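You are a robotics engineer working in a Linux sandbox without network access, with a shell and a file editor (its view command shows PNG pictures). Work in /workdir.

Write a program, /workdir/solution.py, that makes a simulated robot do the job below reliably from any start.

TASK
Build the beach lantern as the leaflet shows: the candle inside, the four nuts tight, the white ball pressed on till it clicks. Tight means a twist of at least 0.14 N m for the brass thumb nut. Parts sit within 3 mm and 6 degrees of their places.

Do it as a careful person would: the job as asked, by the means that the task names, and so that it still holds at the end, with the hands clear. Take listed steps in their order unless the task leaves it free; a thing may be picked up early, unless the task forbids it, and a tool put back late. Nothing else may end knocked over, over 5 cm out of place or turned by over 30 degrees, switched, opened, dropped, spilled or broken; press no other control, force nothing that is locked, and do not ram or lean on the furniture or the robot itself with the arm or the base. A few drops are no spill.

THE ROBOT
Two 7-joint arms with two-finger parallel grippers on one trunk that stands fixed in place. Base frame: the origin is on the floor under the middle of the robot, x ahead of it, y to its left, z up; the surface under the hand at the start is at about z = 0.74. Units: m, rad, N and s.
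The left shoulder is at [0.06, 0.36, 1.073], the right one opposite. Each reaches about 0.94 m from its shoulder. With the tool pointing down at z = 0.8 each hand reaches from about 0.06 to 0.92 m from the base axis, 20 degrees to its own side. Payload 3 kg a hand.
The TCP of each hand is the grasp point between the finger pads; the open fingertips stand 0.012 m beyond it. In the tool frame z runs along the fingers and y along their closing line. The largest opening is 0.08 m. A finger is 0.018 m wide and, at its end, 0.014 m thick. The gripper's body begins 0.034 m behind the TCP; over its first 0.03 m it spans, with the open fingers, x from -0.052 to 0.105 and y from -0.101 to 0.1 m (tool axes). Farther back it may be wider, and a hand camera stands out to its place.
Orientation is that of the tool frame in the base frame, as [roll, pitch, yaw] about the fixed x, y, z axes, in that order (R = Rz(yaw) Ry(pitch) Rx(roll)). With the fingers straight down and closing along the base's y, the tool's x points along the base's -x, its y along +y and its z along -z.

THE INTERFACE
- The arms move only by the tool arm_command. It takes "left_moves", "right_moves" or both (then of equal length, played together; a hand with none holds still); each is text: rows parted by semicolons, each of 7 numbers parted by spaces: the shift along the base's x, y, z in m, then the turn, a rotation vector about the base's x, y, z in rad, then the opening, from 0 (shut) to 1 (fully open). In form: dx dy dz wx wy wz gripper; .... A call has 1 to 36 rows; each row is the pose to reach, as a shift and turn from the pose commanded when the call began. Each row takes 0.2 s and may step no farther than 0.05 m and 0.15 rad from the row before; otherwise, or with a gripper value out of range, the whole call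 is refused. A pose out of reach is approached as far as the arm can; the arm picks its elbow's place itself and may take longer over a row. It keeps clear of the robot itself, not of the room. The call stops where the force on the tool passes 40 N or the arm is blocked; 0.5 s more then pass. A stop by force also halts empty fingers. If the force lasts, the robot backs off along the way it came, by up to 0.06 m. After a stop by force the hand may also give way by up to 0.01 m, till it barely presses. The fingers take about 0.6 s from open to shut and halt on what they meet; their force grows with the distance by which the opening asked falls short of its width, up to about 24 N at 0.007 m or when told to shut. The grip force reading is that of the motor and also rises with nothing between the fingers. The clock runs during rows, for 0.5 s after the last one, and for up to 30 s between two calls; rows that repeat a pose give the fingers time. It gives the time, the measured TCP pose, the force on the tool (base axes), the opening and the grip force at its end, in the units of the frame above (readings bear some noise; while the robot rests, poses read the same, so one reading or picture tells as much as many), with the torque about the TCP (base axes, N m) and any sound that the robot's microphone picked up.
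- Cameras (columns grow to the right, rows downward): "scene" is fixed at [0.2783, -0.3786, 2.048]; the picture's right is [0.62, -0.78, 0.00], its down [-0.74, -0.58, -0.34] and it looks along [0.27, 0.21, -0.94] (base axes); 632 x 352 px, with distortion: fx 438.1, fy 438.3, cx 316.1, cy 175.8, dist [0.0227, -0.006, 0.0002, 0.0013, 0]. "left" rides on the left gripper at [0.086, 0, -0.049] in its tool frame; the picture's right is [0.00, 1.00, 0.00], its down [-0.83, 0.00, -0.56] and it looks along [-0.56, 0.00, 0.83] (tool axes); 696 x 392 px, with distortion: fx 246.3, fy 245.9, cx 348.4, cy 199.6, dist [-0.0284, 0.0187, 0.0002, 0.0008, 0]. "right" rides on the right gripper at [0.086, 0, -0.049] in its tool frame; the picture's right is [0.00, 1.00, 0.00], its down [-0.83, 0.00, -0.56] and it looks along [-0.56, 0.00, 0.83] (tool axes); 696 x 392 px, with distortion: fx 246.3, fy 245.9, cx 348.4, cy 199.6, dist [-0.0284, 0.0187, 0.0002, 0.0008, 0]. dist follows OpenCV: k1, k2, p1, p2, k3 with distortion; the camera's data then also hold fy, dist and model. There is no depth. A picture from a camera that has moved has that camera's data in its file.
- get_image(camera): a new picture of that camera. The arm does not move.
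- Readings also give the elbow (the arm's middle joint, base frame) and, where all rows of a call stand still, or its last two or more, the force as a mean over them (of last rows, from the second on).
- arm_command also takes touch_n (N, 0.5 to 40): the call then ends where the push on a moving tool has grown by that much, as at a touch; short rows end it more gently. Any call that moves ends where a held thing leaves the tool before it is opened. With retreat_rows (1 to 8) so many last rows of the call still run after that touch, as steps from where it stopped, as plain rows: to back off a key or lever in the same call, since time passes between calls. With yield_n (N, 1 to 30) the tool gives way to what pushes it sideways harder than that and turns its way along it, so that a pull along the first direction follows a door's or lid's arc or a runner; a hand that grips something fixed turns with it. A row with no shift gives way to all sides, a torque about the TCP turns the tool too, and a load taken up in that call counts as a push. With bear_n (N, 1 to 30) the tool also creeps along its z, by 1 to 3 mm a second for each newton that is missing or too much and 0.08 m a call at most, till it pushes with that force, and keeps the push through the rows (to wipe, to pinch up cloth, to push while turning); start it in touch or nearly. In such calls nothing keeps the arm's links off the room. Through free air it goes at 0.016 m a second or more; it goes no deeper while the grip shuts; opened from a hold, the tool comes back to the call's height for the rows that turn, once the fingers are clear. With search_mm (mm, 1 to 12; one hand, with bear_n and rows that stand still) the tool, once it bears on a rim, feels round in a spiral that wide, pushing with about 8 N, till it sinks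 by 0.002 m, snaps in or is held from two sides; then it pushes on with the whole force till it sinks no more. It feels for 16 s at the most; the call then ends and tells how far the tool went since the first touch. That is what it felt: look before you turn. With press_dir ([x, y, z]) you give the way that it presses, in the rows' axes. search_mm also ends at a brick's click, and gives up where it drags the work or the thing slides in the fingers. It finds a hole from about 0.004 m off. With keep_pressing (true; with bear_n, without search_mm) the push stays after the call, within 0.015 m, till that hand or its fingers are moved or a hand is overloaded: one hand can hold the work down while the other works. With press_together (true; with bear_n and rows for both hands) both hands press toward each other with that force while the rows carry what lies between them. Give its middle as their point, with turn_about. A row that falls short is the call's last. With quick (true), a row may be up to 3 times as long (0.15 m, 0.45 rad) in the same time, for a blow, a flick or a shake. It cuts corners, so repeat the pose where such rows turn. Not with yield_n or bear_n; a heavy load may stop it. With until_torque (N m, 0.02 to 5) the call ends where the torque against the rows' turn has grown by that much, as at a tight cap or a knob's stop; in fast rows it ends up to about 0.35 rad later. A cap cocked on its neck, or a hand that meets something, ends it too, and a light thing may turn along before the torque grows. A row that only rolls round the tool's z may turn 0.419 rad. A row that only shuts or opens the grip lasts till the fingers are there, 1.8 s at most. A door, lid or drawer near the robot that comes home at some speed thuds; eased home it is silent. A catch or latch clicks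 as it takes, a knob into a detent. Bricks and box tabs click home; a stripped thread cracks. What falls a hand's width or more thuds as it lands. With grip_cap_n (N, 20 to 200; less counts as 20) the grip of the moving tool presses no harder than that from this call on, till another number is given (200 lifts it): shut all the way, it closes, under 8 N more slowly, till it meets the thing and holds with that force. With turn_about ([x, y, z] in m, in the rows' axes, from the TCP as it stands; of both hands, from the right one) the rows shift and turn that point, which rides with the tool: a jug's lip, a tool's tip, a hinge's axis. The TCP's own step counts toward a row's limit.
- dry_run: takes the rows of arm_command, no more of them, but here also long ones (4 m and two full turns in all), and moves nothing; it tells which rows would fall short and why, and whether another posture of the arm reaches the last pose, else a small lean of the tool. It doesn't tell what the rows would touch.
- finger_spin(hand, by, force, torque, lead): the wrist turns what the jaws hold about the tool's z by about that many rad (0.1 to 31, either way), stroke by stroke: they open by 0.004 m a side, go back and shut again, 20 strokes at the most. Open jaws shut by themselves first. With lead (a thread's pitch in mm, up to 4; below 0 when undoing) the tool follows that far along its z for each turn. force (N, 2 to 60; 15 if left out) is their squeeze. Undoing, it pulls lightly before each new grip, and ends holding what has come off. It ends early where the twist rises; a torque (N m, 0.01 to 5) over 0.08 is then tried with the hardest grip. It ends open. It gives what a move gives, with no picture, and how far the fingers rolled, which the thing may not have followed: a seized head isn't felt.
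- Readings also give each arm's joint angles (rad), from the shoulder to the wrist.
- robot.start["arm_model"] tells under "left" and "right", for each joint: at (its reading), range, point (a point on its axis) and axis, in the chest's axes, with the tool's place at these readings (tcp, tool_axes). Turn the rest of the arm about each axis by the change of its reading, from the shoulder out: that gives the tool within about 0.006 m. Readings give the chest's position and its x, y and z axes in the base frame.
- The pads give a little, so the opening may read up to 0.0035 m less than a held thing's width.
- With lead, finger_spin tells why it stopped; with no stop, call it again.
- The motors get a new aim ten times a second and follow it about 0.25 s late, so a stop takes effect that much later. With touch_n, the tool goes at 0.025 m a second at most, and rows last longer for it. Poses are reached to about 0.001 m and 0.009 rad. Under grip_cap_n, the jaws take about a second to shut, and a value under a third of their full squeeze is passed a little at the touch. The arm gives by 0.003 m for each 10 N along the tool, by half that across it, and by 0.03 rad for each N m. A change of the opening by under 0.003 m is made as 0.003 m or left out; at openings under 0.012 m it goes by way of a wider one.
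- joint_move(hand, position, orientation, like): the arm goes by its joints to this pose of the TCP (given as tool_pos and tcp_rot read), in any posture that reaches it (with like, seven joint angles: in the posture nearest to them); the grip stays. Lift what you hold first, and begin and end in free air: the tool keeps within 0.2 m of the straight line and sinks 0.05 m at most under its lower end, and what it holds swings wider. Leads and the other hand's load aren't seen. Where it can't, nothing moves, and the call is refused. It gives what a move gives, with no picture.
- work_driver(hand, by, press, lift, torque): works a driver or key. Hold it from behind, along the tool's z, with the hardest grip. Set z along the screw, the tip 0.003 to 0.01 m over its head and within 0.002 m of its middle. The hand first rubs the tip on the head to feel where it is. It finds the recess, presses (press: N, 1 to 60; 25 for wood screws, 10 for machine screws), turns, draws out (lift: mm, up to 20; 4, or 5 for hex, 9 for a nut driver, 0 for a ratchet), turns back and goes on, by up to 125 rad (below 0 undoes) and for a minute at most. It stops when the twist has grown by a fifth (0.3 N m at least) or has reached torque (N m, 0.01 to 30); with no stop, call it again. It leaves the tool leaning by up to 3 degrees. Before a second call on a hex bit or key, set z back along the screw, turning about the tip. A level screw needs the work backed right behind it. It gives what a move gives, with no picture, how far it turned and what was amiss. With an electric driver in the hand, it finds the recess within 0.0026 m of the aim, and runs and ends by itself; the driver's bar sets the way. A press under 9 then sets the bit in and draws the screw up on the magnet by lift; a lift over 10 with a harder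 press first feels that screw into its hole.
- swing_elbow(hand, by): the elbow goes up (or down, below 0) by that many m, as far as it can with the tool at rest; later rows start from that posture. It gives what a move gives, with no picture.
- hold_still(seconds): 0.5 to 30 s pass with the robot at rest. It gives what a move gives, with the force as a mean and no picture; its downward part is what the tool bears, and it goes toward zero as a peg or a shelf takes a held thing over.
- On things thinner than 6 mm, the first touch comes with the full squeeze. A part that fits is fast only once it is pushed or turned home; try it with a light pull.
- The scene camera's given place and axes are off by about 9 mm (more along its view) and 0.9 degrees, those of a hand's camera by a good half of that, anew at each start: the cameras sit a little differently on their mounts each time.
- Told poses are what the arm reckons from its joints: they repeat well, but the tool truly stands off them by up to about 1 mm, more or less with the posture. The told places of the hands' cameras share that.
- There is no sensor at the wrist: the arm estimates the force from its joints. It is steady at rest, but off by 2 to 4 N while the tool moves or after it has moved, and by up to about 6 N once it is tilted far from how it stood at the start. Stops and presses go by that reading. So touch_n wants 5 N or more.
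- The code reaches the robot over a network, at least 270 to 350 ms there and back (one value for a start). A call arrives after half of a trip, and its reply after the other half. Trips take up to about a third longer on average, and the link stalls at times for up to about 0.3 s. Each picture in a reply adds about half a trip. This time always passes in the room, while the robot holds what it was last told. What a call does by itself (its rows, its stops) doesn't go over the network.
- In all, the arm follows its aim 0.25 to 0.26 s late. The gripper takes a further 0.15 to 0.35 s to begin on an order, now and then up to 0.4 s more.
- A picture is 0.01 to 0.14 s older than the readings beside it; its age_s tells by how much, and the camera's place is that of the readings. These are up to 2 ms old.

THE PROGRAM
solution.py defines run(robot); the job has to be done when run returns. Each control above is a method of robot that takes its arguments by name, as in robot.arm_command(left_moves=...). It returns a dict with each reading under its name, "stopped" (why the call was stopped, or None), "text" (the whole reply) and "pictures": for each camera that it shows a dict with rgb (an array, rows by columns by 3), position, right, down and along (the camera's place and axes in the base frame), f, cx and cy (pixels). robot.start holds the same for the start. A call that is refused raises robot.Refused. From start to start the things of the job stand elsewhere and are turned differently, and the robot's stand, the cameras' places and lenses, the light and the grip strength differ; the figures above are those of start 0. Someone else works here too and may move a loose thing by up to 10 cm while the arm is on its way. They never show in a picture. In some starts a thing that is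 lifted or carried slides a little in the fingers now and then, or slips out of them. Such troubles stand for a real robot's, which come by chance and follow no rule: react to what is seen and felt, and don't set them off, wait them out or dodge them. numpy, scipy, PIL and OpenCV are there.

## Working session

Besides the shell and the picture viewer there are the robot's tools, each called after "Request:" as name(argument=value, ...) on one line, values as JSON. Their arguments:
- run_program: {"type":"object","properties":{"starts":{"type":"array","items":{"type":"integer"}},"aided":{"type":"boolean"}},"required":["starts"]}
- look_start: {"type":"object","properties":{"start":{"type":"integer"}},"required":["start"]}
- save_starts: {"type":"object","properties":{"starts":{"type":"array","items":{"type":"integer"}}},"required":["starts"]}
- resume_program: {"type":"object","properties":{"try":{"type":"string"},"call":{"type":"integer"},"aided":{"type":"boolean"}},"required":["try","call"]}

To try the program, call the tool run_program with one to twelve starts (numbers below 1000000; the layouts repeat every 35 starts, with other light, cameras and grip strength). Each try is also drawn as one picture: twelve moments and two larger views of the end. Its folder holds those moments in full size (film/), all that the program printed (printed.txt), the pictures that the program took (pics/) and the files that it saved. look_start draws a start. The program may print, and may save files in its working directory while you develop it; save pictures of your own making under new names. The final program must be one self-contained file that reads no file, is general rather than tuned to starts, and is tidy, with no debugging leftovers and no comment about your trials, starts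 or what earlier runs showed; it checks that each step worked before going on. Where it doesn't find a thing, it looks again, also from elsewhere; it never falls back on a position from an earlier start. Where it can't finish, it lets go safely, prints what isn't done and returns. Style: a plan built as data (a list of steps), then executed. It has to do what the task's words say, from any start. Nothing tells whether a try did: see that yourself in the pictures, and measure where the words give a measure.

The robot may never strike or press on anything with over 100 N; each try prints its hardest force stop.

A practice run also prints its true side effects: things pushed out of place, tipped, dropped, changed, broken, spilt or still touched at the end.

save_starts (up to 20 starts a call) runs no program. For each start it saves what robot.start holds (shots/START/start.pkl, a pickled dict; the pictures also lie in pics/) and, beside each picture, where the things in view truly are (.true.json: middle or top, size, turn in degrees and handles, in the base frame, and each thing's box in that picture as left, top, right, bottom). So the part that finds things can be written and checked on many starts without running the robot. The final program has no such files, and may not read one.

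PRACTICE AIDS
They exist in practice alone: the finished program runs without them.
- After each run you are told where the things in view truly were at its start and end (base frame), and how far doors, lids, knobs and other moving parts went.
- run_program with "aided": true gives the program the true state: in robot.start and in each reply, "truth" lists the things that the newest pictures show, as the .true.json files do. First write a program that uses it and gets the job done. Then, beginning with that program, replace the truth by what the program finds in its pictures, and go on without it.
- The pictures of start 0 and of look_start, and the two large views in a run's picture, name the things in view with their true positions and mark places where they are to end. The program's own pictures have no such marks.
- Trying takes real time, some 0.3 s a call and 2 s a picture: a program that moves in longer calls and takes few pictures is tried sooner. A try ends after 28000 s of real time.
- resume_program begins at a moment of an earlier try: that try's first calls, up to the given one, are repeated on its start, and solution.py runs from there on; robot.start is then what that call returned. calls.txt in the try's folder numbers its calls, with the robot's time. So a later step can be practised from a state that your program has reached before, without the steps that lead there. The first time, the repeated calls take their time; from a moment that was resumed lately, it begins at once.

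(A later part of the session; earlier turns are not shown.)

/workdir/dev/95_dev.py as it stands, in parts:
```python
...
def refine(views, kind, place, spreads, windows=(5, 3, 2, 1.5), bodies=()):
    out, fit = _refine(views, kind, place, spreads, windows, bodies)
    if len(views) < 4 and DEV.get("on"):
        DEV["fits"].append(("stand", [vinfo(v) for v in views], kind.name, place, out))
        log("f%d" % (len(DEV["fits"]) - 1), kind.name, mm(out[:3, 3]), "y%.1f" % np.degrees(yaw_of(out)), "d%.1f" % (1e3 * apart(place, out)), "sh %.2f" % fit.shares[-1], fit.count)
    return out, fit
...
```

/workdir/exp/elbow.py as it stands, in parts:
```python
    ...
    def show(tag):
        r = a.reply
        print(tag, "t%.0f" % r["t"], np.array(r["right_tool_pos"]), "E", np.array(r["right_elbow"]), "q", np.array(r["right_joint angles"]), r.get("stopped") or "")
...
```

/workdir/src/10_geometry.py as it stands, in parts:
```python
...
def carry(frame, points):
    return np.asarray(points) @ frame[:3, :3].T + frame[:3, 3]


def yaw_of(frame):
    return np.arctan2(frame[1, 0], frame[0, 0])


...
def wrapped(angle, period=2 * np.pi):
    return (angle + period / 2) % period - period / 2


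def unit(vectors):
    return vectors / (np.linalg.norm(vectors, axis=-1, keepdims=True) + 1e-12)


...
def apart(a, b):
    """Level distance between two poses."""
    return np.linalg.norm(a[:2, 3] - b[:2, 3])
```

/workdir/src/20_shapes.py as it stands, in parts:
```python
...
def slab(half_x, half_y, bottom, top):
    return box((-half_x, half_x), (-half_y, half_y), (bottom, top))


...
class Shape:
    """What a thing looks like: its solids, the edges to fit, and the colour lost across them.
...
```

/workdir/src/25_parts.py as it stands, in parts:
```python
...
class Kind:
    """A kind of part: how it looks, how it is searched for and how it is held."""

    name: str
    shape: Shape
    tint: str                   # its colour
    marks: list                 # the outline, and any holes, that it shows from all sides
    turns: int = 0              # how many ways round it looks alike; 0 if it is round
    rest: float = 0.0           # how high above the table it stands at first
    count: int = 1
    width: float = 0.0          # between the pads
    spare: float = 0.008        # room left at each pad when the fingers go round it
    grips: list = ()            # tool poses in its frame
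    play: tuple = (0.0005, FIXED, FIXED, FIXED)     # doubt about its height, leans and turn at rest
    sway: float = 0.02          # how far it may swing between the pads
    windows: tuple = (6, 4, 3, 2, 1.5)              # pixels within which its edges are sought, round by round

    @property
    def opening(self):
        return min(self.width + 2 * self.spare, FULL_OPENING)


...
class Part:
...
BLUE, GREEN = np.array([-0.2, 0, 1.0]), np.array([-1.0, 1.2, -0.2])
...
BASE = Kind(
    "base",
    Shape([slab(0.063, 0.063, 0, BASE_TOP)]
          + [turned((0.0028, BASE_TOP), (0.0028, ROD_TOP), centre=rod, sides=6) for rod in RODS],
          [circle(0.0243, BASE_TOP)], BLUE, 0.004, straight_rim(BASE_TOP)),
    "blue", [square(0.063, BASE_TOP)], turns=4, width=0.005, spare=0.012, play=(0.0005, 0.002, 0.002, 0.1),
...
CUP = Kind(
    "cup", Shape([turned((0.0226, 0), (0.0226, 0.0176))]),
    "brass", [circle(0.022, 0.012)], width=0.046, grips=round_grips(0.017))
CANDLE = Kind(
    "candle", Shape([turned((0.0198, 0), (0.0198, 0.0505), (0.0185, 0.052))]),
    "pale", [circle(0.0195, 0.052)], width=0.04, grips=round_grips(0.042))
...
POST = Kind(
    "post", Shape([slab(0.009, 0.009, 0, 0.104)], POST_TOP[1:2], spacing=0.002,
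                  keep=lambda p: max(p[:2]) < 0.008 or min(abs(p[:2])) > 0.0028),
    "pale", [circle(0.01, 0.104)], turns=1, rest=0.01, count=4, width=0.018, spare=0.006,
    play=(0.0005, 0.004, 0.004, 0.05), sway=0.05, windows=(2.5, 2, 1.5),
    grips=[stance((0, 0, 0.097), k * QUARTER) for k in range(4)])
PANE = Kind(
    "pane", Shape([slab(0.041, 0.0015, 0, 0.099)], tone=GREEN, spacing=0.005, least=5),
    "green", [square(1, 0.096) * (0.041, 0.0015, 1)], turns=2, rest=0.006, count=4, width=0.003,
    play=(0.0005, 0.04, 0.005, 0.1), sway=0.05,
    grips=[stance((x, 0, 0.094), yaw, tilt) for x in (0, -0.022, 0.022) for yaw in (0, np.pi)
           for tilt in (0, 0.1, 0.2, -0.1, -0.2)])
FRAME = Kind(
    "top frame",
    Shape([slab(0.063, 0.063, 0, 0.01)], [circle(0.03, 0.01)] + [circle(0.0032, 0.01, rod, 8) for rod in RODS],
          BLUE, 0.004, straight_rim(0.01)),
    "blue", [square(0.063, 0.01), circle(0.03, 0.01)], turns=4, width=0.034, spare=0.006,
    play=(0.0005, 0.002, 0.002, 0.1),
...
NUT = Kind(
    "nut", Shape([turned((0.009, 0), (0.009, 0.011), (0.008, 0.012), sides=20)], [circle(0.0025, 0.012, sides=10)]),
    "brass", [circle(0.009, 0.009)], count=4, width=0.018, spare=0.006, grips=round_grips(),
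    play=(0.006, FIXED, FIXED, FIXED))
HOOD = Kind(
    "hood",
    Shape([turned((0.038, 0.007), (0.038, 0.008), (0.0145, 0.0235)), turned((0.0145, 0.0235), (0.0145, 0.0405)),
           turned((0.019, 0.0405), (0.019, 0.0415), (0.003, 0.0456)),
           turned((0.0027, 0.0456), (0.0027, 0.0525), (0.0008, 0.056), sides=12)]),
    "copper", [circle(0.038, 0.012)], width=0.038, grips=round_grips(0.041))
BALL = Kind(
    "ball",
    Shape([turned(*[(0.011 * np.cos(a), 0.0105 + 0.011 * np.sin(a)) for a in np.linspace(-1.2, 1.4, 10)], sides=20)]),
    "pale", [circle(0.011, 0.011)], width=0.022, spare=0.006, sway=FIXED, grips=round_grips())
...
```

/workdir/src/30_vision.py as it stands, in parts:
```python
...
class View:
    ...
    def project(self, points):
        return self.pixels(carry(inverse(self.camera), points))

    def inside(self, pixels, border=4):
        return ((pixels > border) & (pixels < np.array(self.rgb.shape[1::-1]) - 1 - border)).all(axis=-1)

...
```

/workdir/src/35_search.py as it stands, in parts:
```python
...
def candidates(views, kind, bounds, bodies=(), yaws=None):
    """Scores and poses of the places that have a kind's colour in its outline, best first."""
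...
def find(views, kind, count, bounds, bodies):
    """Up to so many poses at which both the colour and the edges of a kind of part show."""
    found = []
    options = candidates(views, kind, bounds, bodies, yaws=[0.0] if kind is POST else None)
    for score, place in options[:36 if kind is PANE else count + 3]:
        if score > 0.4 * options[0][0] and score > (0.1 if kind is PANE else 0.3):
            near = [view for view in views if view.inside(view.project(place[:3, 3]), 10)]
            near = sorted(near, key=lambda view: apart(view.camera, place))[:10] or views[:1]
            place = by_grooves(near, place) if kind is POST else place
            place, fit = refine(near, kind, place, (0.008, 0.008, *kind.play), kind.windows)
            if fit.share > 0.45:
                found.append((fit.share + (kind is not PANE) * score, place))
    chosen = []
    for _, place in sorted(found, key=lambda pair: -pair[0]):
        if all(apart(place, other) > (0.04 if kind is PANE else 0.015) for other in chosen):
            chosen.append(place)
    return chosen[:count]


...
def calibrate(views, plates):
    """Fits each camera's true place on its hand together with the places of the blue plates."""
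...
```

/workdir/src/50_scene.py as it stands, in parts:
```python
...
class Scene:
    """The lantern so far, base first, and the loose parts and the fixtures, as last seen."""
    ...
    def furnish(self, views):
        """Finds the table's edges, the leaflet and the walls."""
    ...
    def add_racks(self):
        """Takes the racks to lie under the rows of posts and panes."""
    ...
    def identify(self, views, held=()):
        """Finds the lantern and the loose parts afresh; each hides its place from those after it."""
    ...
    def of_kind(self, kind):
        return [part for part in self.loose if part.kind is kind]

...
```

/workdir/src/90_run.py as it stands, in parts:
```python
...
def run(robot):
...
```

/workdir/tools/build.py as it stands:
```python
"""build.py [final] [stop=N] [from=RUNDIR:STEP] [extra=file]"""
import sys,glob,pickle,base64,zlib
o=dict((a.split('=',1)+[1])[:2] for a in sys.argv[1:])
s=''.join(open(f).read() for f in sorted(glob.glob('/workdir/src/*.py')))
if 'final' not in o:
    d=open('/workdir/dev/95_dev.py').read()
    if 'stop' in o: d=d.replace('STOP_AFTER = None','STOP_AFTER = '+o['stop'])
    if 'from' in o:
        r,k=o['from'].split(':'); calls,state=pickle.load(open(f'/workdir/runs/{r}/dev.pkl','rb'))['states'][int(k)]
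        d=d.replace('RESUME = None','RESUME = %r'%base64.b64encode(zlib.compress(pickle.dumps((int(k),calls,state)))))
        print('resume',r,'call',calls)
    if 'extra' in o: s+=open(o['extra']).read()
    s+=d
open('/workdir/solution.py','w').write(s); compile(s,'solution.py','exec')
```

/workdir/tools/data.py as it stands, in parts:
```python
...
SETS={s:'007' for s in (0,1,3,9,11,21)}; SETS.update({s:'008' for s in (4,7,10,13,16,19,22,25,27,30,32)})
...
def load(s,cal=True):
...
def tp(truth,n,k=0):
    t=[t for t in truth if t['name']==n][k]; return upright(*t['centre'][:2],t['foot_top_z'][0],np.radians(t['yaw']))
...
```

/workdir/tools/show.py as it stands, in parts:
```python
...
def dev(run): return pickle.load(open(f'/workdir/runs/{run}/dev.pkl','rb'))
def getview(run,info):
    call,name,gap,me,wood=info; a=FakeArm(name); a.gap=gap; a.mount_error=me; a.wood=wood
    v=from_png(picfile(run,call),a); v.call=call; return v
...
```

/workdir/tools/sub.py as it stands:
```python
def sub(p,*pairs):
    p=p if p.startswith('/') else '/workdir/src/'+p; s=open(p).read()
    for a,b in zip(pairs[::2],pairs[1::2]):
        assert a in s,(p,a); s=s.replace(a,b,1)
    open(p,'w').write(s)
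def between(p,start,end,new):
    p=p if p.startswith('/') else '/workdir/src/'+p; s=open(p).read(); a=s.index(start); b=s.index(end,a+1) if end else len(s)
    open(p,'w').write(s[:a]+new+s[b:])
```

```bash
cd /workdir && cat > tools/det3.py <<'EOF'
"""det3.py [RUN ...]: identify() on the first survey of dev runs, against the truth"""
exec(open('/workdir/tools/show.py').read().split("if __name__")[0])
NAMES={BASE:'lantern base',FRAME:'top frame',POST:'grooved post',PANE:'sea-glass pane',HOOD:'copper hood',CANDLE:'cream votive candle',CUP:'brass candle cup',NUT:'brass thumb nut',BALL:'ball'}
def truth_of(s):
    T={}
    for f in glob.glob(f'/workdir/shots/{s%35}/pics/*.true.json'):
        for t in json.load(open(f))['things']: T[(t['name'],tuple(t['centre']))]=t
    return list(T.values())
def views_of(run):
    if '_' not in run:
        s=int(run); V,arms,truth=load(s,False); sv=[v for v in V if v.tag=='survey']
        for a in arms.values(): a.wood=unit(np.median([v.wood for v in sv if v.arm is a],axis=0))
        calibrate(V,[(K,candidates(sv,K,((0.3,1.0),(-0.6,0.36)))[0][1]) for K in(BASE,FRAME)]); return s,V,truth
    s=int(run.split('start')[1]); return s,[getview(run,i) for i in dev(run)['surveys'][0]],truth_of(s)
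def job(run):
    s,V,truth=views_of(run); t0=time.time()
    sc=Scene(); sc.furnish(V); sc.identify(V); sc.add_racks(); out=[]
    for K,n in NAMES.items():
        T=[tp(truth,n,k) for k in range(sum(t['name']==n for t in truth))]; P=[p.place for p in sc.of_kind(K)]; E=[];Y=[]
        for t in T:
            if not P: break
            p=min(P,key=lambda p:apart(t,p)); c=carry(p,[0,0,K.shape.height/2])
            E.append(np.linalg.norm(c[:2]-t[:2,3])*1e3 if K is not NUT else np.linalg.norm(p[:3,3]-t[:3,3])*1e3)
            if K.turns: Y.append(abs(np.degrees(wrapped(yaw_of(p)-yaw_of(t),2*np.pi/(1 if K is POST else K.turns)))))
        e,y=max(E or [0]),max(Y or [0])
        if len(P)!=K.count or e>2.5 or y>4: out.append('%s%s %.1f%s'%(K.name[-5:],'' if len(P)==K.count else ' ONLY %d'%len(P),e,' y%d'%y if Y else ''))
    pickle.dump(dict(bounds=sc.bounds,fixtures=[(so.corners,p) for so,p in sc.fixtures],parts=[(p.kind.name,p.place) for p in sc.loose]),open(f'/workdir/tools/scenes/{s%35}.pkl','wb'))
    return '%s %s %s %.0fs'%(run,'|'.join(out),[p.place[:2,3] for p in sc.of_kind(BALL)],time.time()-t0)
if __name__=='__main__':
    import multiprocessing as mp
    for r in mp.Pool(2).imap(job,sys.argv[1:] or [str(s) for s in SETS]+['011_start3','011_start16']): print(r,flush=True)
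EOF
OMP_NUM_THREADS=1 python3 tools/det3.py
```

```text
0 pane ONLY 3 49.4 y0 [array([ 0.783, -0.413])] 12s
1  [array([ 0.748, -0.1  ])] 11s
3  [array([ 0.883, -0.456])] 13s
9 pane ONLY 2 101.3 y0 [array([ 0.84 , -0.377])] 12s
11  [array([ 0.796, -0.359])] 11s
21  [array([ 0.617, -0.319])] 11s
4 post 1.3 y6|pane ONLY 3 50.8 y0 [array([ 0.569, -0.166])] 13s
7 pane ONLY 3 50.9 y0 [array([ 0.534, -0.351])] 12s
10 pane ONLY 2 99.1 y0 [array([ 0.639, -0.027])] 12s
13 post 0.9 y4 [array([ 0.601, -0.112])] 12s
16 pane ONLY 2 99.9 y0 [array([ 0.698, -0.186])] 12s
19  [array([ 0.611, -0.267])] 11s
22  [array([ 0.564, -0.182])] 12s
25 pane ONLY 3 50.7 y0 [array([ 0.528, -0.12 ])] 12s
27  [array([ 0.893, -0.411])] 13s
30  [array([ 0.675, -0.407])] 12s
32  [array([ 0.813, -0.041])] 15s
011_start3 pane ONLY 2 50.5 y0 [array([ 0.883, -0.456])] 14s
011_start16 pane ONLY 2 99.8 y0 [array([ 0.698, -0.186])] 15s
```

```bash
cd /workdir && cat > tools/dbg.py <<'EOF'
exec(open('/workdir/tools/det3.py').read().split("def job")[0])
for run in sys.argv[1:]:
    s,V,truth=views_of(run); sc=Scene(); sc.furnish(V); sc.identify(V)
    T=[tp(truth,'sea-glass pane',k) for k in range(4)]
    bodies=sc.fixtures[:1]+[b for p in sc.loose if p.kind in(BASE,POST) for b in p.bodies()]
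    op=candidates(V,PANE,sc.bounds,bodies)
    print(run,[t[:2,3] for t in T],np.degrees(yaw_of(T[0])))
    for i,(score,place) in enumerate(op[:36]):
        near=[v for v in V if v.inside(v.project(place[:3,3]),10)]; near=sorted(near,key=lambda v:apart(v.camera,place))[:10]
        p,fit=refine(near,PANE,place,(0.008,0.008,*PANE.play),PANE.windows)
        d=[apart(t,p) for t in T]; k=np.argmin(d)
        if d[k]<0.006 or fit.share>0.3: print(' ',i,'%.2f'%score,'start off %.1f'%(1e3*apart(T[k],place)),'-> pane',k,'off %.1f'%(1e3*d[k]),'share %.2f'%fit.share,fit.count)
EOF
OMP_NUM_THREADS=2 python3 tools/dbg.py 16 9 2>&1 | tail -50
```

```text
16 [array([0.82, 0.13]), array([0.832, 0.179]), array([0.844, 0.227]), array([0.856, 0.276])] -13.999999999999998
  0 0.33 start off 2.8 -> pane 3 off 0.9 share 0.41 270
  3 0.28 start off 2.0 -> pane 0 off 2.0 share 0.60 569
  4 0.27 start off 2.2 -> pane 1 off 2.1 share 0.52 472
  10 0.18 start off 3.0 -> pane 2 off 1.6 share 0.43 384
9 [array([0.818, 0.103]), array([0.828, 0.152]), array([0.839, 0.201]), array([0.849, 0.25 ])] -12.0
  3 0.31 start off 0.0 -> pane 1 off 3.7 share 0.52 453
  4 0.30 start off 1.0 -> pane 3 off 2.2 share 0.45 308
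  5 0.30 start off 1.0 -> pane 0 off 2.6 share 0.56 453
  9 0.27 start off 1.4 -> pane 2 off 2.6 share 0.42 331
  16 0.17 start off 35.2 -> pane 0 off 35.2 share 0.32 299
  21 0.15 start off 54.7 -> pane 0 off 59.2 share 0.40 377
  23 0.14 start off 62.9 -> pane 0 off 63.2 share 0.33 309
```

```bash
cd /workdir && cat > tools/dbg.py <<'EOF'
exec(open('/workdir/tools/det3.py').read().split("def job")[0])
S=slab(0.041, 0.0015, 0, 0.099)
VAR={'now':PANE,'top':replace(PANE,shape=Shape([S],tone=GREEN,spacing=0.005,least=5,keep=lambda p:p[2]>0.07)),
 'topN':replace(PANE,shape=Shape([S],spacing=0.005,least=5,keep=lambda p:p[2]>0.07)),
 'N':replace(PANE,shape=Shape([S],spacing=0.005,least=5,keep=lambda p:p[2]>0.02)),
 'G20':replace(PANE,shape=Shape([S],tone=GREEN,spacing=0.005,least=5,keep=lambda p:p[2]>0.02))}
def job(run):
    s,V,truth=views_of(run); sc=Scene(); sc.furnish(V)
    T=[tp(truth,'sea-glass pane',k) for k in range(4)]
    bodies=sc.fixtures[:1]+[b for k in range(4) for b in Part(POST,tp(truth,'grooved post',k)).bodies()]+Part(BASE,tp(truth,'lantern base')).bodies()
    op=candidates(V,PANE,sc.bounds,bodies); out=run
    for name,K in VAR.items():
        good=[0]*4; bad=0; rank=[99]*4
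        for i,(score,place) in enumerate(op[:30]):
            near=[v for v in V if v.inside(v.project(place[:3,3]),10)]; near=sorted(near,key=lambda v:apart(v.camera,place))[:10]
            p,fit=refine(near,K,place,(0.008,0.008,*PANE.play),PANE.windows)
            d=[apart(t,p) for t in T]; k=np.argmin(d)
            if d[k]<0.006: good[k]=max(good[k],fit.share); rank[k]=min(rank[k],i)
            else: bad=max(bad,fit.share)
        out+=' |%s %.2f/%.2f'%(name,min(good),bad)
    return out+' rank %d sc %.2f'%(max(rank),op[min(max(rank),29)][0]/op[0][0])
import multiprocessing as mp
for r in mp.Pool(2).imap(job,sys.argv[1:]): print(r,flush=True)
EOF
OMP_NUM_THREADS=1 python3 tools/dbg.py 16 9 0 4 7 10 25 1 3 30 011_start3 21 2>&1 | tail -50
```

```text
16 |now 0.41/0.27 |top 0.67/0.33 |topN 0.80/0.41 |N 0.70/0.41 |G20 0.56/0.29 rank 10 sc 0.55
9 |now 0.42/0.41 |top 0.65/0.38 |topN 0.74/0.48 |N 0.70/0.53 |G20 0.56/0.41 rank 8 sc 0.58
0 |now 0.44/0.23 |top 0.66/0.33 |topN 0.78/0.39 |N 0.72/0.35 |G20 0.59/0.26 rank 4 sc 0.82
4 |now 0.43/0.23 |top 0.77/0.31 |topN 0.73/0.40 |N 0.72/0.41 |G20 0.63/0.26 rank 7 sc 0.53
7 |now 0.33/0.33 |top 0.60/0.44 |topN 0.00/0.63 |N 0.57/0.60 |G20 0.64/0.42 rank 9 sc 0.54
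10 |now 0.42/0.35 |top 0.63/0.40 |topN 0.77/0.53 |N 0.74/0.49 |G20 0.52/0.37 rank 6 sc 0.51
25 |now 0.44/0.29 |top 0.63/0.42 |topN 0.76/0.48 |N 0.72/0.46 |G20 0.56/0.33 rank 3 sc 0.82
1 |now 0.52/0.30 |top 0.75/0.33 |topN 0.75/0.45 |N 0.74/0.44 |G20 0.67/0.30 rank 5 sc 0.46
3 |now 0.49/0.33 |top 0.79/0.41 |topN 0.74/0.55 |N 0.68/0.52 |G20 0.65/0.42 rank 7 sc 0.49
30 |now 0.46/0.31 |top 0.72/0.38 |topN 0.81/0.46 |N 0.70/0.41 |G20 0.60/0.36 rank 3 sc 0.64
011_start3 |now 0.53/0.33 |top 0.73/0.44 |topN 0.76/0.59 |N 0.75/0.55 |G20 0.64/0.38 rank 8 sc 0.31
21 |now 0.46/0.22 |top 0.73/0.33 |topN 0.79/0.53 |N 0.72/0.41 |G20 0.66/0.26 rank 4 sc 0.68
```

```bash
cd /workdir && python3 - <<'EOF'
exec(open('tools/sub.py').read())
sub('25_parts.py','''    windows: tuple = (6, 4, 3, 2, 1.5)              # pixels within which its edges are sought, round by round
''','''    windows: tuple = (6, 4, 3, 2, 1.5)              # pixels within which its edges are sought, round by round
    crown: Shape = None         # what shows of it from afar, if the rest is hidden
''','''    play=(0.0005, 0.04, 0.005, 0.1), sway=0.05,
''','''    play=(0.0005, 0.04, 0.005, 0.1), sway=0.05,
    crown=Shape([slab(0.041, 0.0015, 0, 0.099)], tone=GREEN, spacing=0.005, least=5, keep=lambda p: p[2] > 0.07),
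''')
sub('35_search.py','''        if score > 0.4 * options[0][0] and score > (0.1 if kind is PANE else 0.3):''','''        if score > (0.08 if kind is PANE else max(0.3, 0.4 * options[0][0])):''',
'''            place, fit = refine(near, kind, place, (0.008, 0.008, *kind.play), kind.windows)
            if fit.share > 0.45:''','''            place, fit = refine(near, replace(kind, shape=kind.crown or kind.shape), place,
                                (0.008, 0.008, *kind.play), kind.windows)
            if fit.share > (0.5 if kind is PANE else 0.45):''')
EOF
OMP_NUM_THREADS=1 python3 tools/det3.py; python3 tools/build.py stop=1
```

```text
0  [array([ 0.783, -0.413])] 12s
1  [array([ 0.748, -0.1  ])] 12s
3  [array([ 0.883, -0.456])] 13s
9  [array([ 0.84 , -0.377])] 13s
11  [array([ 0.796, -0.359])] 14s
21  [array([ 0.617, -0.319])] 14s
4 post 1.3 y6 [array([ 0.569, -0.166])] 14s
7 pane 3.9 y0 [array([ 0.534, -0.351])] 14s
10  [array([ 0.639, -0.027])] 15s
13 post 0.9 y4 [array([ 0.601, -0.112])] 15s
16  [array([ 0.698, -0.186])] 15s
19  [array([ 0.611, -0.267])] 15s
22  [array([ 0.564, -0.182])] 15s
25  [array([ 0.528, -0.12 ])] 15s
27  [array([ 0.893, -0.411])] 15s
30  [array([ 0.675, -0.407])] 15s
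32  [array([ 0.813, -0.041])] 15s
011_start3  [array([ 0.883, -0.456])] 16s
011_start16  [array([ 0.698, -0.186])] 15s
```

Request:
run_program(starts=[2,5,6,8,12,14,15,17,18])

```text
start 2: the program ran to its end; ended at 75 s after 41 calls; force stops 0; side effects: none; picture: runs/015_start2/film.png
truly, at the start (base frame, m): lantern base middle [0.62, -0.032, 0.809], turned -175.0 degrees; grooved post middle [0.674, 0.107, 0.802], turned -87.0 degrees; sea-glass pane middle [0.773, 0.101, 0.795], turned -1.0 degrees; grooved post middle [0.671, 0.157, 0.802], turned -87.0 degrees; sea-glass pane middle [0.774, 0.151, 0.795], turned -1.0 degrees; grooved post middle [0.668, 0.207, 0.802], turned -87.0 degrees; sea-glass pane middle [0.776, 0.201, 0.795], turned -1.0 degrees; grooved post middle [0.665, 0.257, 0.802], turned -87.0 degrees; sea-glass pane middle [0.777, 0.251, 0.795], turned -1.0 degrees; brass candle cup middle [0.596, -0.146, 0.749], turned -88.0 degrees; cream votive candle middle [0.665, -0.151, 0.769], turned -16.0 degrees; top frame middle [0.788, -0.237, 0.745], turned -90.0 degrees; copper hood middle [0.889, -0.37, 0.768], turned -23.0 degrees; brass thumb nut middle [0.733, -0.101, 0.746], turned -51.0 degrees; brass thumb nut middle [0.485, -0.028, 0.746], turned 98.0 degrees; brass thumb nut middle [0.74, -0.013, 0.746], turned 166.0 degrees
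truly, at the end (base frame, m): lantern base middle [0.62, -0.032, 0.809], turned -175.0 degrees; grooved post middle [0.674, 0.107, 0.802], turned -87.0 degrees; sea-glass pane middle [0.773, 0.101, 0.795], turned -1.0 degrees; grooved post middle [0.671, 0.157, 0.802], turned -87.0 degrees; sea-glass pane middle [0.774, 0.151, 0.795], turned -1.0 degrees; grooved post middle [0.668, 0.207, 0.802], turned -87.0 degrees; sea-glass pane middle [0.776, 0.201, 0.795], turned -1.0 degrees; grooved post middle [0.665, 0.257, 0.802], turned -87.0 degrees; sea-glass pane middle [0.777, 0.251, 0.795], turned -1.0 degrees; brass candle cup middle [0.596, -0.146, 0.749], turned -88.0 degrees; cream votive candle middle [0.665, -0.151, 0.769], turned -16.0 degrees; top frame middle [0.788, -0.237, 0.745], turned -90.0 degrees; copper hood middle [0.889, -0.37, 0.768], turned -23.0 degrees; brass thumb nut middle [0.733, -0.101, 0.746], turned -51.0 degrees; brass thumb nut middle [0.485, -0.028, 0.746], turned 98.0 degrees; brass thumb nut middle [0.74, -0.013, 0.746], turned 166.0 degrees

start 5: the program ran to its end; ended at 76 s after 41 calls; force stops 0; side effects: none; picture: runs/015_start5/film.png
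truly, at the start (base frame, m): lantern base middle [0.679, -0.023, 0.809], turned 88.0 degrees; grooved post middle [0.62, 0.122, 0.802], turned -75.0 degrees; sea-glass pane middle [0.781, 0.091, 0.795], turned -6.0 degrees; grooved post middle [0.608, 0.17, 0.802], turned -75.0 degrees; sea-glass pane middle [0.786, 0.141, 0.795], turned -6.0 degrees; grooved post middle [0.595, 0.219, 0.802], turned -75.0 degrees; sea-glass pane middle [0.791, 0.191, 0.795], turned -6.0 degrees; grooved post middle [0.582, 0.267, 0.802], turned -75.0 degrees; sea-glass pane middle [0.796, 0.24, 0.795], turned -6.0 degrees; brass candle cup middle [0.597, -0.238, 0.749], turned -68.0 degrees; cream votive candle middle [0.494, -0.28, 0.769], turned 96.0 degrees; top frame middle [0.774, -0.291, 0.745], turned -96.0 degrees; copper hood middle [0.919, -0.378, 0.768], turned -84.0 degrees; brass thumb nut middle [0.767, -0.144, 0.746], turned -76.0 degrees; brass thumb nut middle [0.613, -0.124, 0.746], turned -15.0 degrees; brass thumb nut middle [0.86, -0.035, 0.749], turned 80.0 degrees
truly, at the end (base frame, m): lantern base middle [0.679, -0.023, 0.809], turned 88.0 degrees; grooved post middle [0.62, 0.122, 0.802], turned -75.0 degrees; sea-glass pane middle [0.781, 0.091, 0.795], turned -6.0 degrees; grooved post middle [0.608, 0.17, 0.802], turned -75.0 degrees; sea-glass pane middle [0.786, 0.141, 0.795], turned -6.0 degrees; grooved post middle [0.595, 0.219, 0.802], turned -75.0 degrees; sea-glass pane middle [0.791, 0.191, 0.795], turned -6.0 degrees; grooved post middle [0.582, 0.267, 0.802], turned -75.0 degrees; sea-glass pane middle [0.796, 0.24, 0.795], turned -6.0 degrees; brass candle cup middle [0.597, -0.238, 0.749], turned -68.0 degrees; cream votive candle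 middle [0.494, -0.28, 0.769], turned 96.0 degrees; top frame middle [0.774, -0.291, 0.745], turned -96.0 degrees; copper hood middle [0.919, -0.378, 0.768], turned -84.0 degrees; brass thumb nut middle [0.767, -0.144, 0.746], turned -76.0 degrees; brass thumb nut middle [0.613, -0.124, 0.746], turned -15.0 degrees; brass thumb nut middle [0.86, -0.035, 0.749], turned 80.0 degrees

start 6: the program ran to its end; ended at 82 s after 41 calls; force stops 0; side effects: none; picture: runs/015_start6/film.png
truly, at the start (base frame, m): lantern base middle [0.58, -0.068, 0.809], turned -110.0 degrees; grooved post middle [0.723, 0.102, 0.802], turned -91.0 degrees; sea-glass pane middle [0.821, 0.14, 0.795], turned -1.0 degrees; grooved post middle [0.725, 0.152, 0.802], turned -91.0 degrees; sea-glass pane middle [0.822, 0.19, 0.795], turned -1.0 degrees; grooved post middle [0.726, 0.202, 0.802], turned -91.0 degrees; sea-glass pane middle [0.823, 0.24, 0.795], turned -1.0 degrees; grooved post middle [0.727, 0.252, 0.802], turned -91.0 degrees; sea-glass pane middle [0.825, 0.29, 0.795], turned -1.0 degrees; brass candle cup middle [0.644, 0.091, 0.749], turned -42.0 degrees; cream votive candle middle [0.69, -0.268, 0.769], turned 91.0 degrees; top frame middle [0.838, -0.237, 0.745], turned -90.0 degrees; copper hood middle [0.882, -0.402, 0.768], turned 122.0 degrees; brass thumb nut middle [0.809, -0.098, 0.746], turned -158.0 degrees; brass thumb nut middle [0.694, -0.079, 0.746], turned 61.0 degrees; brass thumb nut middle [0.633, -0.182, 0.746], turned -94.0 degrees
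truly, at the end (base frame, m): lantern base middle [0.58, -0.068, 0.809], turned -110.0 degrees; grooved post middle [0.723, 0.102, 0.802], turned -91.0 degrees; sea-glass pane middle [0.821, 0.14, 0.795], turned -1.0 degrees; grooved post middle [0.725, 0.152, 0.802], turned -91.0 degrees; sea-glass pane middle [0.822, 0.19, 0.795], turned -1.0 degrees; grooved post middle [0.726, 0.202, 0.802], turned -91.0 degrees; sea-glass pane middle [0.823, 0.24, 0.795], turned -1.0 degrees; grooved post middle [0.727, 0.252, 0.802], turned -91.0 degrees; sea-glass pane middle [0.825, 0.29, 0.795], turned -1.0 degrees; brass candle cup middle [0.644, 0.091, 0.749], turned -42.0 degrees; cream votive candle middle [0.69, -0.268, 0.769], turned 91.0 degrees; top frame middle [0.838, -0.237, 0.745], turned -90.0 degrees; copper hood middle [0.882, -0.402, 0.768], turned 122.0 degrees; brass thumb nut middle [0.809, -0.098, 0.746], turned -158.0 degrees; brass thumb nut middle [0.694, -0.079, 0.746], turned 61.0 degrees; brass thumb nut middle [0.633, -0.182, 0.746], turned -94.0 degrees

start 8: the program ran to its end; ended at 75 s after 41 calls; force stops 0; side effects: none; picture: runs/015_start8/film.png
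truly, at the start (base frame, m): lantern base middle [0.528, -0.047, 0.809], turned -118.0 degrees; grooved post middle [0.655, 0.015, 0.802], turned -96.0 degrees; sea-glass pane middle [0.804, 0.059, 0.795], turned 8.0 degrees; grooved post middle [0.66, 0.065, 0.802], turned -96.0 degrees; sea-glass pane middle [0.797, 0.109, 0.795], turned 8.0 degrees; grooved post middle [0.665, 0.115, 0.802], turned -96.0 degrees; sea-glass pane middle [0.791, 0.159, 0.795], turned 8.0 degrees; grooved post middle [0.67, 0.165, 0.802], turned -96.0 degrees; sea-glass pane middle [0.784, 0.208, 0.795], turned 8.0 degrees; brass candle cup middle [0.517, -0.357, 0.749], turned 98.0 degrees; cream votive candle middle [0.592, -0.456, 0.769], turned 115.0 degrees; top frame middle [0.749, -0.299, 0.745], turned -76.0 degrees; copper hood middle [0.847, -0.476, 0.768], turned -28.0 degrees; brass thumb nut middle [0.691, 0.252, 0.746], turned -75.0 degrees; brass thumb nut middle [0.804, -0.115, 0.754], turned 68.0 degrees; brass thumb nut middle [0.68, -0.081, 0.746], turned 9.0 degrees
truly, at the end (base frame, m): lantern base middle [0.528, -0.047, 0.809], turned -118.0 degrees; grooved post middle [0.655, 0.015, 0.802], turned -96.0 degrees; sea-glass pane middle [0.804, 0.059, 0.795], turned 8.0 degrees; grooved post middle [0.66, 0.065, 0.802], turned -96.0 degrees; sea-glass pane middle [0.797, 0.109, 0.795], turned 8.0 degrees; grooved post middle [0.665, 0.115, 0.802], turned -96.0 degrees; sea-glass pane middle [0.791, 0.159, 0.795], turned 8.0 degrees; grooved post middle [0.67, 0.165, 0.802], turned -96.0 degrees; sea-glass pane middle [0.784, 0.208, 0.795], turned 8.0 degrees; brass candle cup middle [0.517, -0.357, 0.749], turned 98.0 degrees; cream votive candle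 middle [0.592, -0.456, 0.769], turned 115.0 degrees; top frame middle [0.749, -0.299, 0.745], turned -76.0 degrees; copper hood middle [0.847, -0.476, 0.768], turned -28.0 degrees; brass thumb nut middle [0.691, 0.252, 0.746], turned -75.0 degrees; brass thumb nut middle [0.804, -0.115, 0.754], turned 68.0 degrees; brass thumb nut middle [0.68, -0.081, 0.746], turned 9.0 degrees

start 12: the program ran to its end; ended at 76 s after 41 calls; force stops 0; side effects: none; picture: runs/015_start12/film.png
truly, at the start (base frame, m): lantern base middle [0.708, -0.042, 0.809], turned -102.0 degrees; grooved post middle [0.645, 0.102, 0.802], turned -93.0 degrees; sea-glass pane middle [0.789, 0.102, 0.795], turned 8.0 degrees; grooved post middle [0.647, 0.152, 0.802], turned -93.0 degrees; sea-glass pane middle [0.782, 0.151, 0.795], turned 8.0 degrees; grooved post middle [0.649, 0.202, 0.802], turned -93.0 degrees; sea-glass pane middle [0.775, 0.201, 0.795], turned 8.0 degrees; grooved post middle [0.652, 0.252, 0.802], turned -93.0 degrees; sea-glass pane middle [0.768, 0.25, 0.795], turned 8.0 degrees; brass candle cup middle [0.64, -0.335, 0.749], turned 84.0 degrees; cream votive candle middle [0.558, -0.032, 0.769], turned 118.0 degrees; top frame middle [0.766, -0.236, 0.745], turned -97.0 degrees; copper hood middle [0.708, -0.458, 0.768], turned -135.0 degrees; brass thumb nut middle [0.903, -0.303, 0.746], turned 107.0 degrees; brass thumb nut middle [0.731, -0.157, 0.75], turned -126.0 degrees; brass thumb nut middle [0.551, 0.118, 0.746], turned -125.0 degrees
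truly, at the end (base frame, m): lantern base middle [0.708, -0.042, 0.809], turned -102.0 degrees; grooved post middle [0.645, 0.102, 0.802], turned -93.0 degrees; sea-glass pane middle [0.789, 0.102, 0.795], turned 8.0 degrees; grooved post middle [0.647, 0.152, 0.802], turned -93.0 degrees; sea-glass pane middle [0.782, 0.151, 0.795], turned 8.0 degrees; grooved post middle [0.649, 0.202, 0.802], turned -93.0 degrees; sea-glass pane middle [0.775, 0.201, 0.795], turned 8.0 degrees; grooved post middle [0.652, 0.252, 0.802], turned -93.0 degrees; sea-glass pane middle [0.768, 0.25, 0.795], turned 8.0 degrees; brass candle cup middle [0.64, -0.335, 0.749], turned 84.0 degrees; cream votive candle middle [0.558, -0.032, 0.769], turned 118.0 degrees; top frame middle [0.766, -0.236, 0.745], turned -97.0 degrees; copper hood middle [0.708, -0.458, 0.768], turned -135.0 degrees; brass thumb nut middle [0.903, -0.303, 0.746], turned 107.0 degrees; brass thumb nut middle [0.731, -0.157, 0.75], turned -126.0 degrees; brass thumb nut middle [0.551, 0.118, 0.746], turned -125.0 degrees

start 14: the program ran to its end; ended at 73 s after 41 calls; force stops 0; side effects: none; picture: runs/015_start14/film.png
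truly, at the start (base frame, m): lantern base middle [0.662, -0.029, 0.809], turned -87.0 degrees; grooved post middle [0.492, 0.053, 0.802], turned -79.0 degrees; sea-glass pane middle [0.75, 0.131, 0.795], turned -3.0 degrees; grooved post middle [0.483, 0.102, 0.802], turned -79.0 degrees; sea-glass pane middle [0.752, 0.181, 0.795], turned -3.0 degrees; grooved post middle [0.473, 0.151, 0.802], turned -79.0 degrees; sea-glass pane middle [0.755, 0.231, 0.795], turned -3.0 degrees; grooved post middle [0.464, 0.2, 0.802], turned -79.0 degrees; sea-glass pane middle [0.758, 0.281, 0.795], turned -3.0 degrees; brass candle cup middle [0.476, -0.256, 0.749], turned 127.0 degrees; cream votive candle middle [0.616, -0.141, 0.769], turned -105.0 degrees; top frame middle [0.738, -0.237, 0.745], turned -90.0 degrees; copper hood middle [0.754, -0.378, 0.768], turned 132.0 degrees; brass thumb nut middle [0.714, -0.134, 0.746], turned 117.0 degrees; brass thumb nut middle [0.568, -0.308, 0.746], turned 155.0 degrees; brass thumb nut middle [0.553, -0.158, 0.746], turned -36.0 degrees
truly, at the end (base frame, m): lantern base middle [0.662, -0.029, 0.809], turned -87.0 degrees; grooved post middle [0.492, 0.053, 0.802], turned -79.0 degrees; sea-glass pane middle [0.75, 0.131, 0.795], turned -3.0 degrees; grooved post middle [0.483, 0.102, 0.802], turned -79.0 degrees; sea-glass pane middle [0.752, 0.181, 0.795], turned -3.0 degrees; grooved post middle [0.473, 0.151, 0.802], turned -79.0 degrees; sea-glass pane middle [0.755, 0.231, 0.795], turned -3.0 degrees; grooved post middle [0.464, 0.2, 0.802], turned -79.0 degrees; sea-glass pane middle [0.758, 0.281, 0.795], turned -3.0 degrees; brass candle cup middle [0.476, -0.256, 0.749], turned 127.0 degrees; cream votive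 candle middle [0.616, -0.141, 0.769], turned -105.0 degrees; top frame middle [0.738, -0.237, 0.745], turned -90.0 degrees; copper hood middle [0.754, -0.378, 0.768], turned 132.0 degrees; brass thumb nut middle [0.714, -0.134, 0.746], turned 117.0 degrees; brass thumb nut middle [0.568, -0.308, 0.746], turned 155.0 degrees; brass thumb nut middle [0.553, -0.158, 0.746], turned -36.0 degrees

start 15: the program ran to its end; ended at 74 s after 41 calls; force stops 0; side effects: none; picture: runs/015_start15/film.png
truly, at the start (base frame, m): lantern base middle [0.564, -0.163, 0.809], turned 135.0 degrees; grooved post middle [0.558, 0.028, 0.802], turned -94.0 degrees; sea-glass pane middle [0.747, 0.043, 0.795], turned 3.0 degrees; grooved post middle [0.561, 0.078, 0.802], turned -94.0 degrees; sea-glass pane middle [0.745, 0.093, 0.795], turned 3.0 degrees; grooved post middle [0.565, 0.128, 0.802], turned -94.0 degrees; sea-glass pane middle [0.743, 0.143, 0.795], turned 3.0 degrees; grooved post middle [0.568, 0.178, 0.802], turned -94.0 degrees; sea-glass pane middle [0.74, 0.193, 0.795], turned 3.0 degrees; brass candle cup middle [0.83, -0.403, 0.749], turned -99.0 degrees; cream votive candle middle [0.483, -0.306, 0.769], turned 14.0 degrees; top frame middle [0.738, -0.287, 0.745], turned -90.0 degrees; copper hood middle [0.791, -0.506, 0.768], turned -21.0 degrees; brass thumb nut middle [0.711, -0.15, 0.746], turned 22.0 degrees; brass thumb nut middle [0.67, 0.259, 0.746], turned -142.0 degrees; brass thumb nut middle [0.705, -0.207, 0.746], turned -8.0 degrees
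truly, at the end (base frame, m): lantern base middle [0.564, -0.163, 0.809], turned 135.0 degrees; grooved post middle [0.558, 0.028, 0.802], turned -94.0 degrees; sea-glass pane middle [0.747, 0.043, 0.795], turned 3.0 degrees; grooved post middle [0.561, 0.078, 0.802], turned -94.0 degrees; sea-glass pane middle [0.745, 0.093, 0.795], turned 3.0 degrees; grooved post middle [0.565, 0.128, 0.802], turned -94.0 degrees; sea-glass pane middle [0.743, 0.143, 0.795], turned 3.0 degrees; grooved post middle [0.568, 0.178, 0.802], turned -94.0 degrees; sea-glass pane middle [0.74, 0.193, 0.795], turned 3.0 degrees; brass candle cup middle [0.83, -0.403, 0.749], turned -99.0 degrees; cream votive candle middle [0.483, -0.306, 0.769], turned 14.0 degrees; top frame middle [0.738, -0.287, 0.745], turned -90.0 degrees; copper hood middle [0.791, -0.506, 0.768], turned -21.0 degrees; brass thumb nut middle [0.711, -0.15, 0.746], turned 22.0 degrees; brass thumb nut middle [0.67, 0.259, 0.746], turned -142.0 degrees; brass thumb nut middle [0.705, -0.207, 0.746], turned -8.0 degrees

start 17: the program ran to its end; ended at 73 s after 41 calls; force stops 0; side effects: none; picture: runs/015_start17/film.png
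truly, at the start (base frame, m): lantern base middle [0.611, -0.112, 0.809], turned -96.0 degrees; grooved post middle [0.613, 0.038, 0.802], turned -90.0 degrees; sea-glass pane middle [0.728, 0.066, 0.795], turned 6.0 degrees; grooved post middle [0.613, 0.088, 0.802], turned -90.0 degrees; sea-glass pane middle [0.722, 0.115, 0.795], turned 6.0 degrees; grooved post middle [0.613, 0.138, 0.802], turned -90.0 degrees; sea-glass pane middle [0.717, 0.165, 0.795], turned 6.0 degrees; grooved post middle [0.613, 0.188, 0.802], turned -90.0 degrees; sea-glass pane middle [0.712, 0.215, 0.795], turned 6.0 degrees; brass candle cup middle [0.467, -0.101, 0.749], turned -41.0 degrees; cream votive candle middle [0.512, -0.333, 0.769], turned 165.0 degrees; top frame middle [0.746, -0.282, 0.745], turned -87.0 degrees; copper hood middle [0.72, -0.509, 0.768], turned -63.0 degrees; brass thumb nut middle [0.812, -0.159, 0.746], turned 140.0 degrees; brass thumb nut middle [0.72, -0.139, 0.746], turned -55.0 degrees; brass thumb nut middle [0.588, -0.235, 0.746], turned 141.0 degrees
truly, at the end (base frame, m): lantern base middle [0.611, -0.112, 0.809], turned -96.0 degrees; grooved post middle [0.613, 0.038, 0.802], turned -90.0 degrees; sea-glass pane middle [0.728, 0.066, 0.795], turned 6.0 degrees; grooved post middle [0.613, 0.088, 0.802], turned -90.0 degrees; sea-glass pane middle [0.722, 0.115, 0.795], turned 6.0 degrees; grooved post middle [0.613, 0.138, 0.802], turned -90.0 degrees; sea-glass pane middle [0.717, 0.165, 0.795], turned 6.0 degrees; grooved post middle [0.613, 0.188, 0.802], turned -90.0 degrees; sea-glass pane middle [0.712, 0.215, 0.795], turned 6.0 degrees; brass candle cup middle [0.467, -0.101, 0.749], turned -41.0 degrees; cream votive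 candle middle [0.512, -0.333, 0.769], turned 165.0 degrees; top frame middle [0.746, -0.282, 0.745], turned -87.0 degrees; copper hood middle [0.72, -0.509, 0.768], turned -63.0 degrees; brass thumb nut middle [0.812, -0.159, 0.746], turned 140.0 degrees; brass thumb nut middle [0.72, -0.139, 0.746], turned -55.0 degrees; brass thumb nut middle [0.588, -0.235, 0.746], turned 141.0 degrees

start 18: the program ran to its end; ended at 75 s after 41 calls; force stops 0; side effects: none; picture: runs/015_start18/film.png
truly, at the start (base frame, m): lantern base middle [0.703, -0.086, 0.809], turned 81.0 degrees; grooved post middle [0.654, 0.116, 0.802], turned -96.0 degrees; sea-glass pane middle [0.812, 0.093, 0.795], turned 7.0 degrees; grooved post middle [0.659, 0.166, 0.802], turned -96.0 degrees; sea-glass pane middle [0.806, 0.142, 0.795], turned 7.0 degrees; grooved post middle [0.665, 0.215, 0.802], turned -96.0 degrees; sea-glass pane middle [0.8, 0.192, 0.795], turned 7.0 degrees; grooved post middle [0.67, 0.265, 0.802], turned -96.0 degrees; sea-glass pane middle [0.794, 0.242, 0.795], turned 7.0 degrees; brass candle cup middle [0.517, -0.237, 0.749], turned -174.0 degrees; cream votive candle middle [0.66, -0.332, 0.769], turned 86.0 degrees; top frame middle [0.777, -0.237, 0.745], turned -90.0 degrees; copper hood middle [0.91, -0.376, 0.768], turned 71.0 degrees; brass thumb nut middle [0.637, 0.054, 0.746], turned -85.0 degrees; brass thumb nut middle [0.775, 0.029, 0.746], turned 116.0 degrees; brass thumb nut middle [0.726, -0.311, 0.75], turned 168.0 degrees
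truly, at the end (base frame, m): lantern base middle [0.703, -0.086, 0.809], turned 81.0 degrees; grooved post middle [0.654, 0.116, 0.802], turned -96.0 degrees; sea-glass pane middle [0.812, 0.093, 0.795], turned 7.0 degrees; grooved post middle [0.659, 0.166, 0.802], turned -96.0 degrees; sea-glass pane middle [0.806, 0.142, 0.795], turned 7.0 degrees; grooved post middle [0.665, 0.215, 0.802], turned -96.0 degrees; sea-glass pane middle [0.8, 0.192, 0.795], turned 7.0 degrees; grooved post middle [0.67, 0.265, 0.802], turned -96.0 degrees; sea-glass pane middle [0.794, 0.242, 0.795], turned 7.0 degrees; brass candle cup middle [0.517, -0.237, 0.749], turned -174.0 degrees; cream votive candle middle [0.66, -0.332, 0.769], turned 86.0 degrees; top frame middle [0.777, -0.237, 0.745], turned -90.0 degrees; copper hood middle [0.91, -0.376, 0.768], turned 71.0 degrees; brass thumb nut middle [0.637, 0.054, 0.746], turned -85.0 degrees; brass thumb nut middle [0.775, 0.029, 0.746], turned 116.0 degrees; brass thumb nut middle [0.726, -0.311, 0.75], turned 168.0 degrees
```

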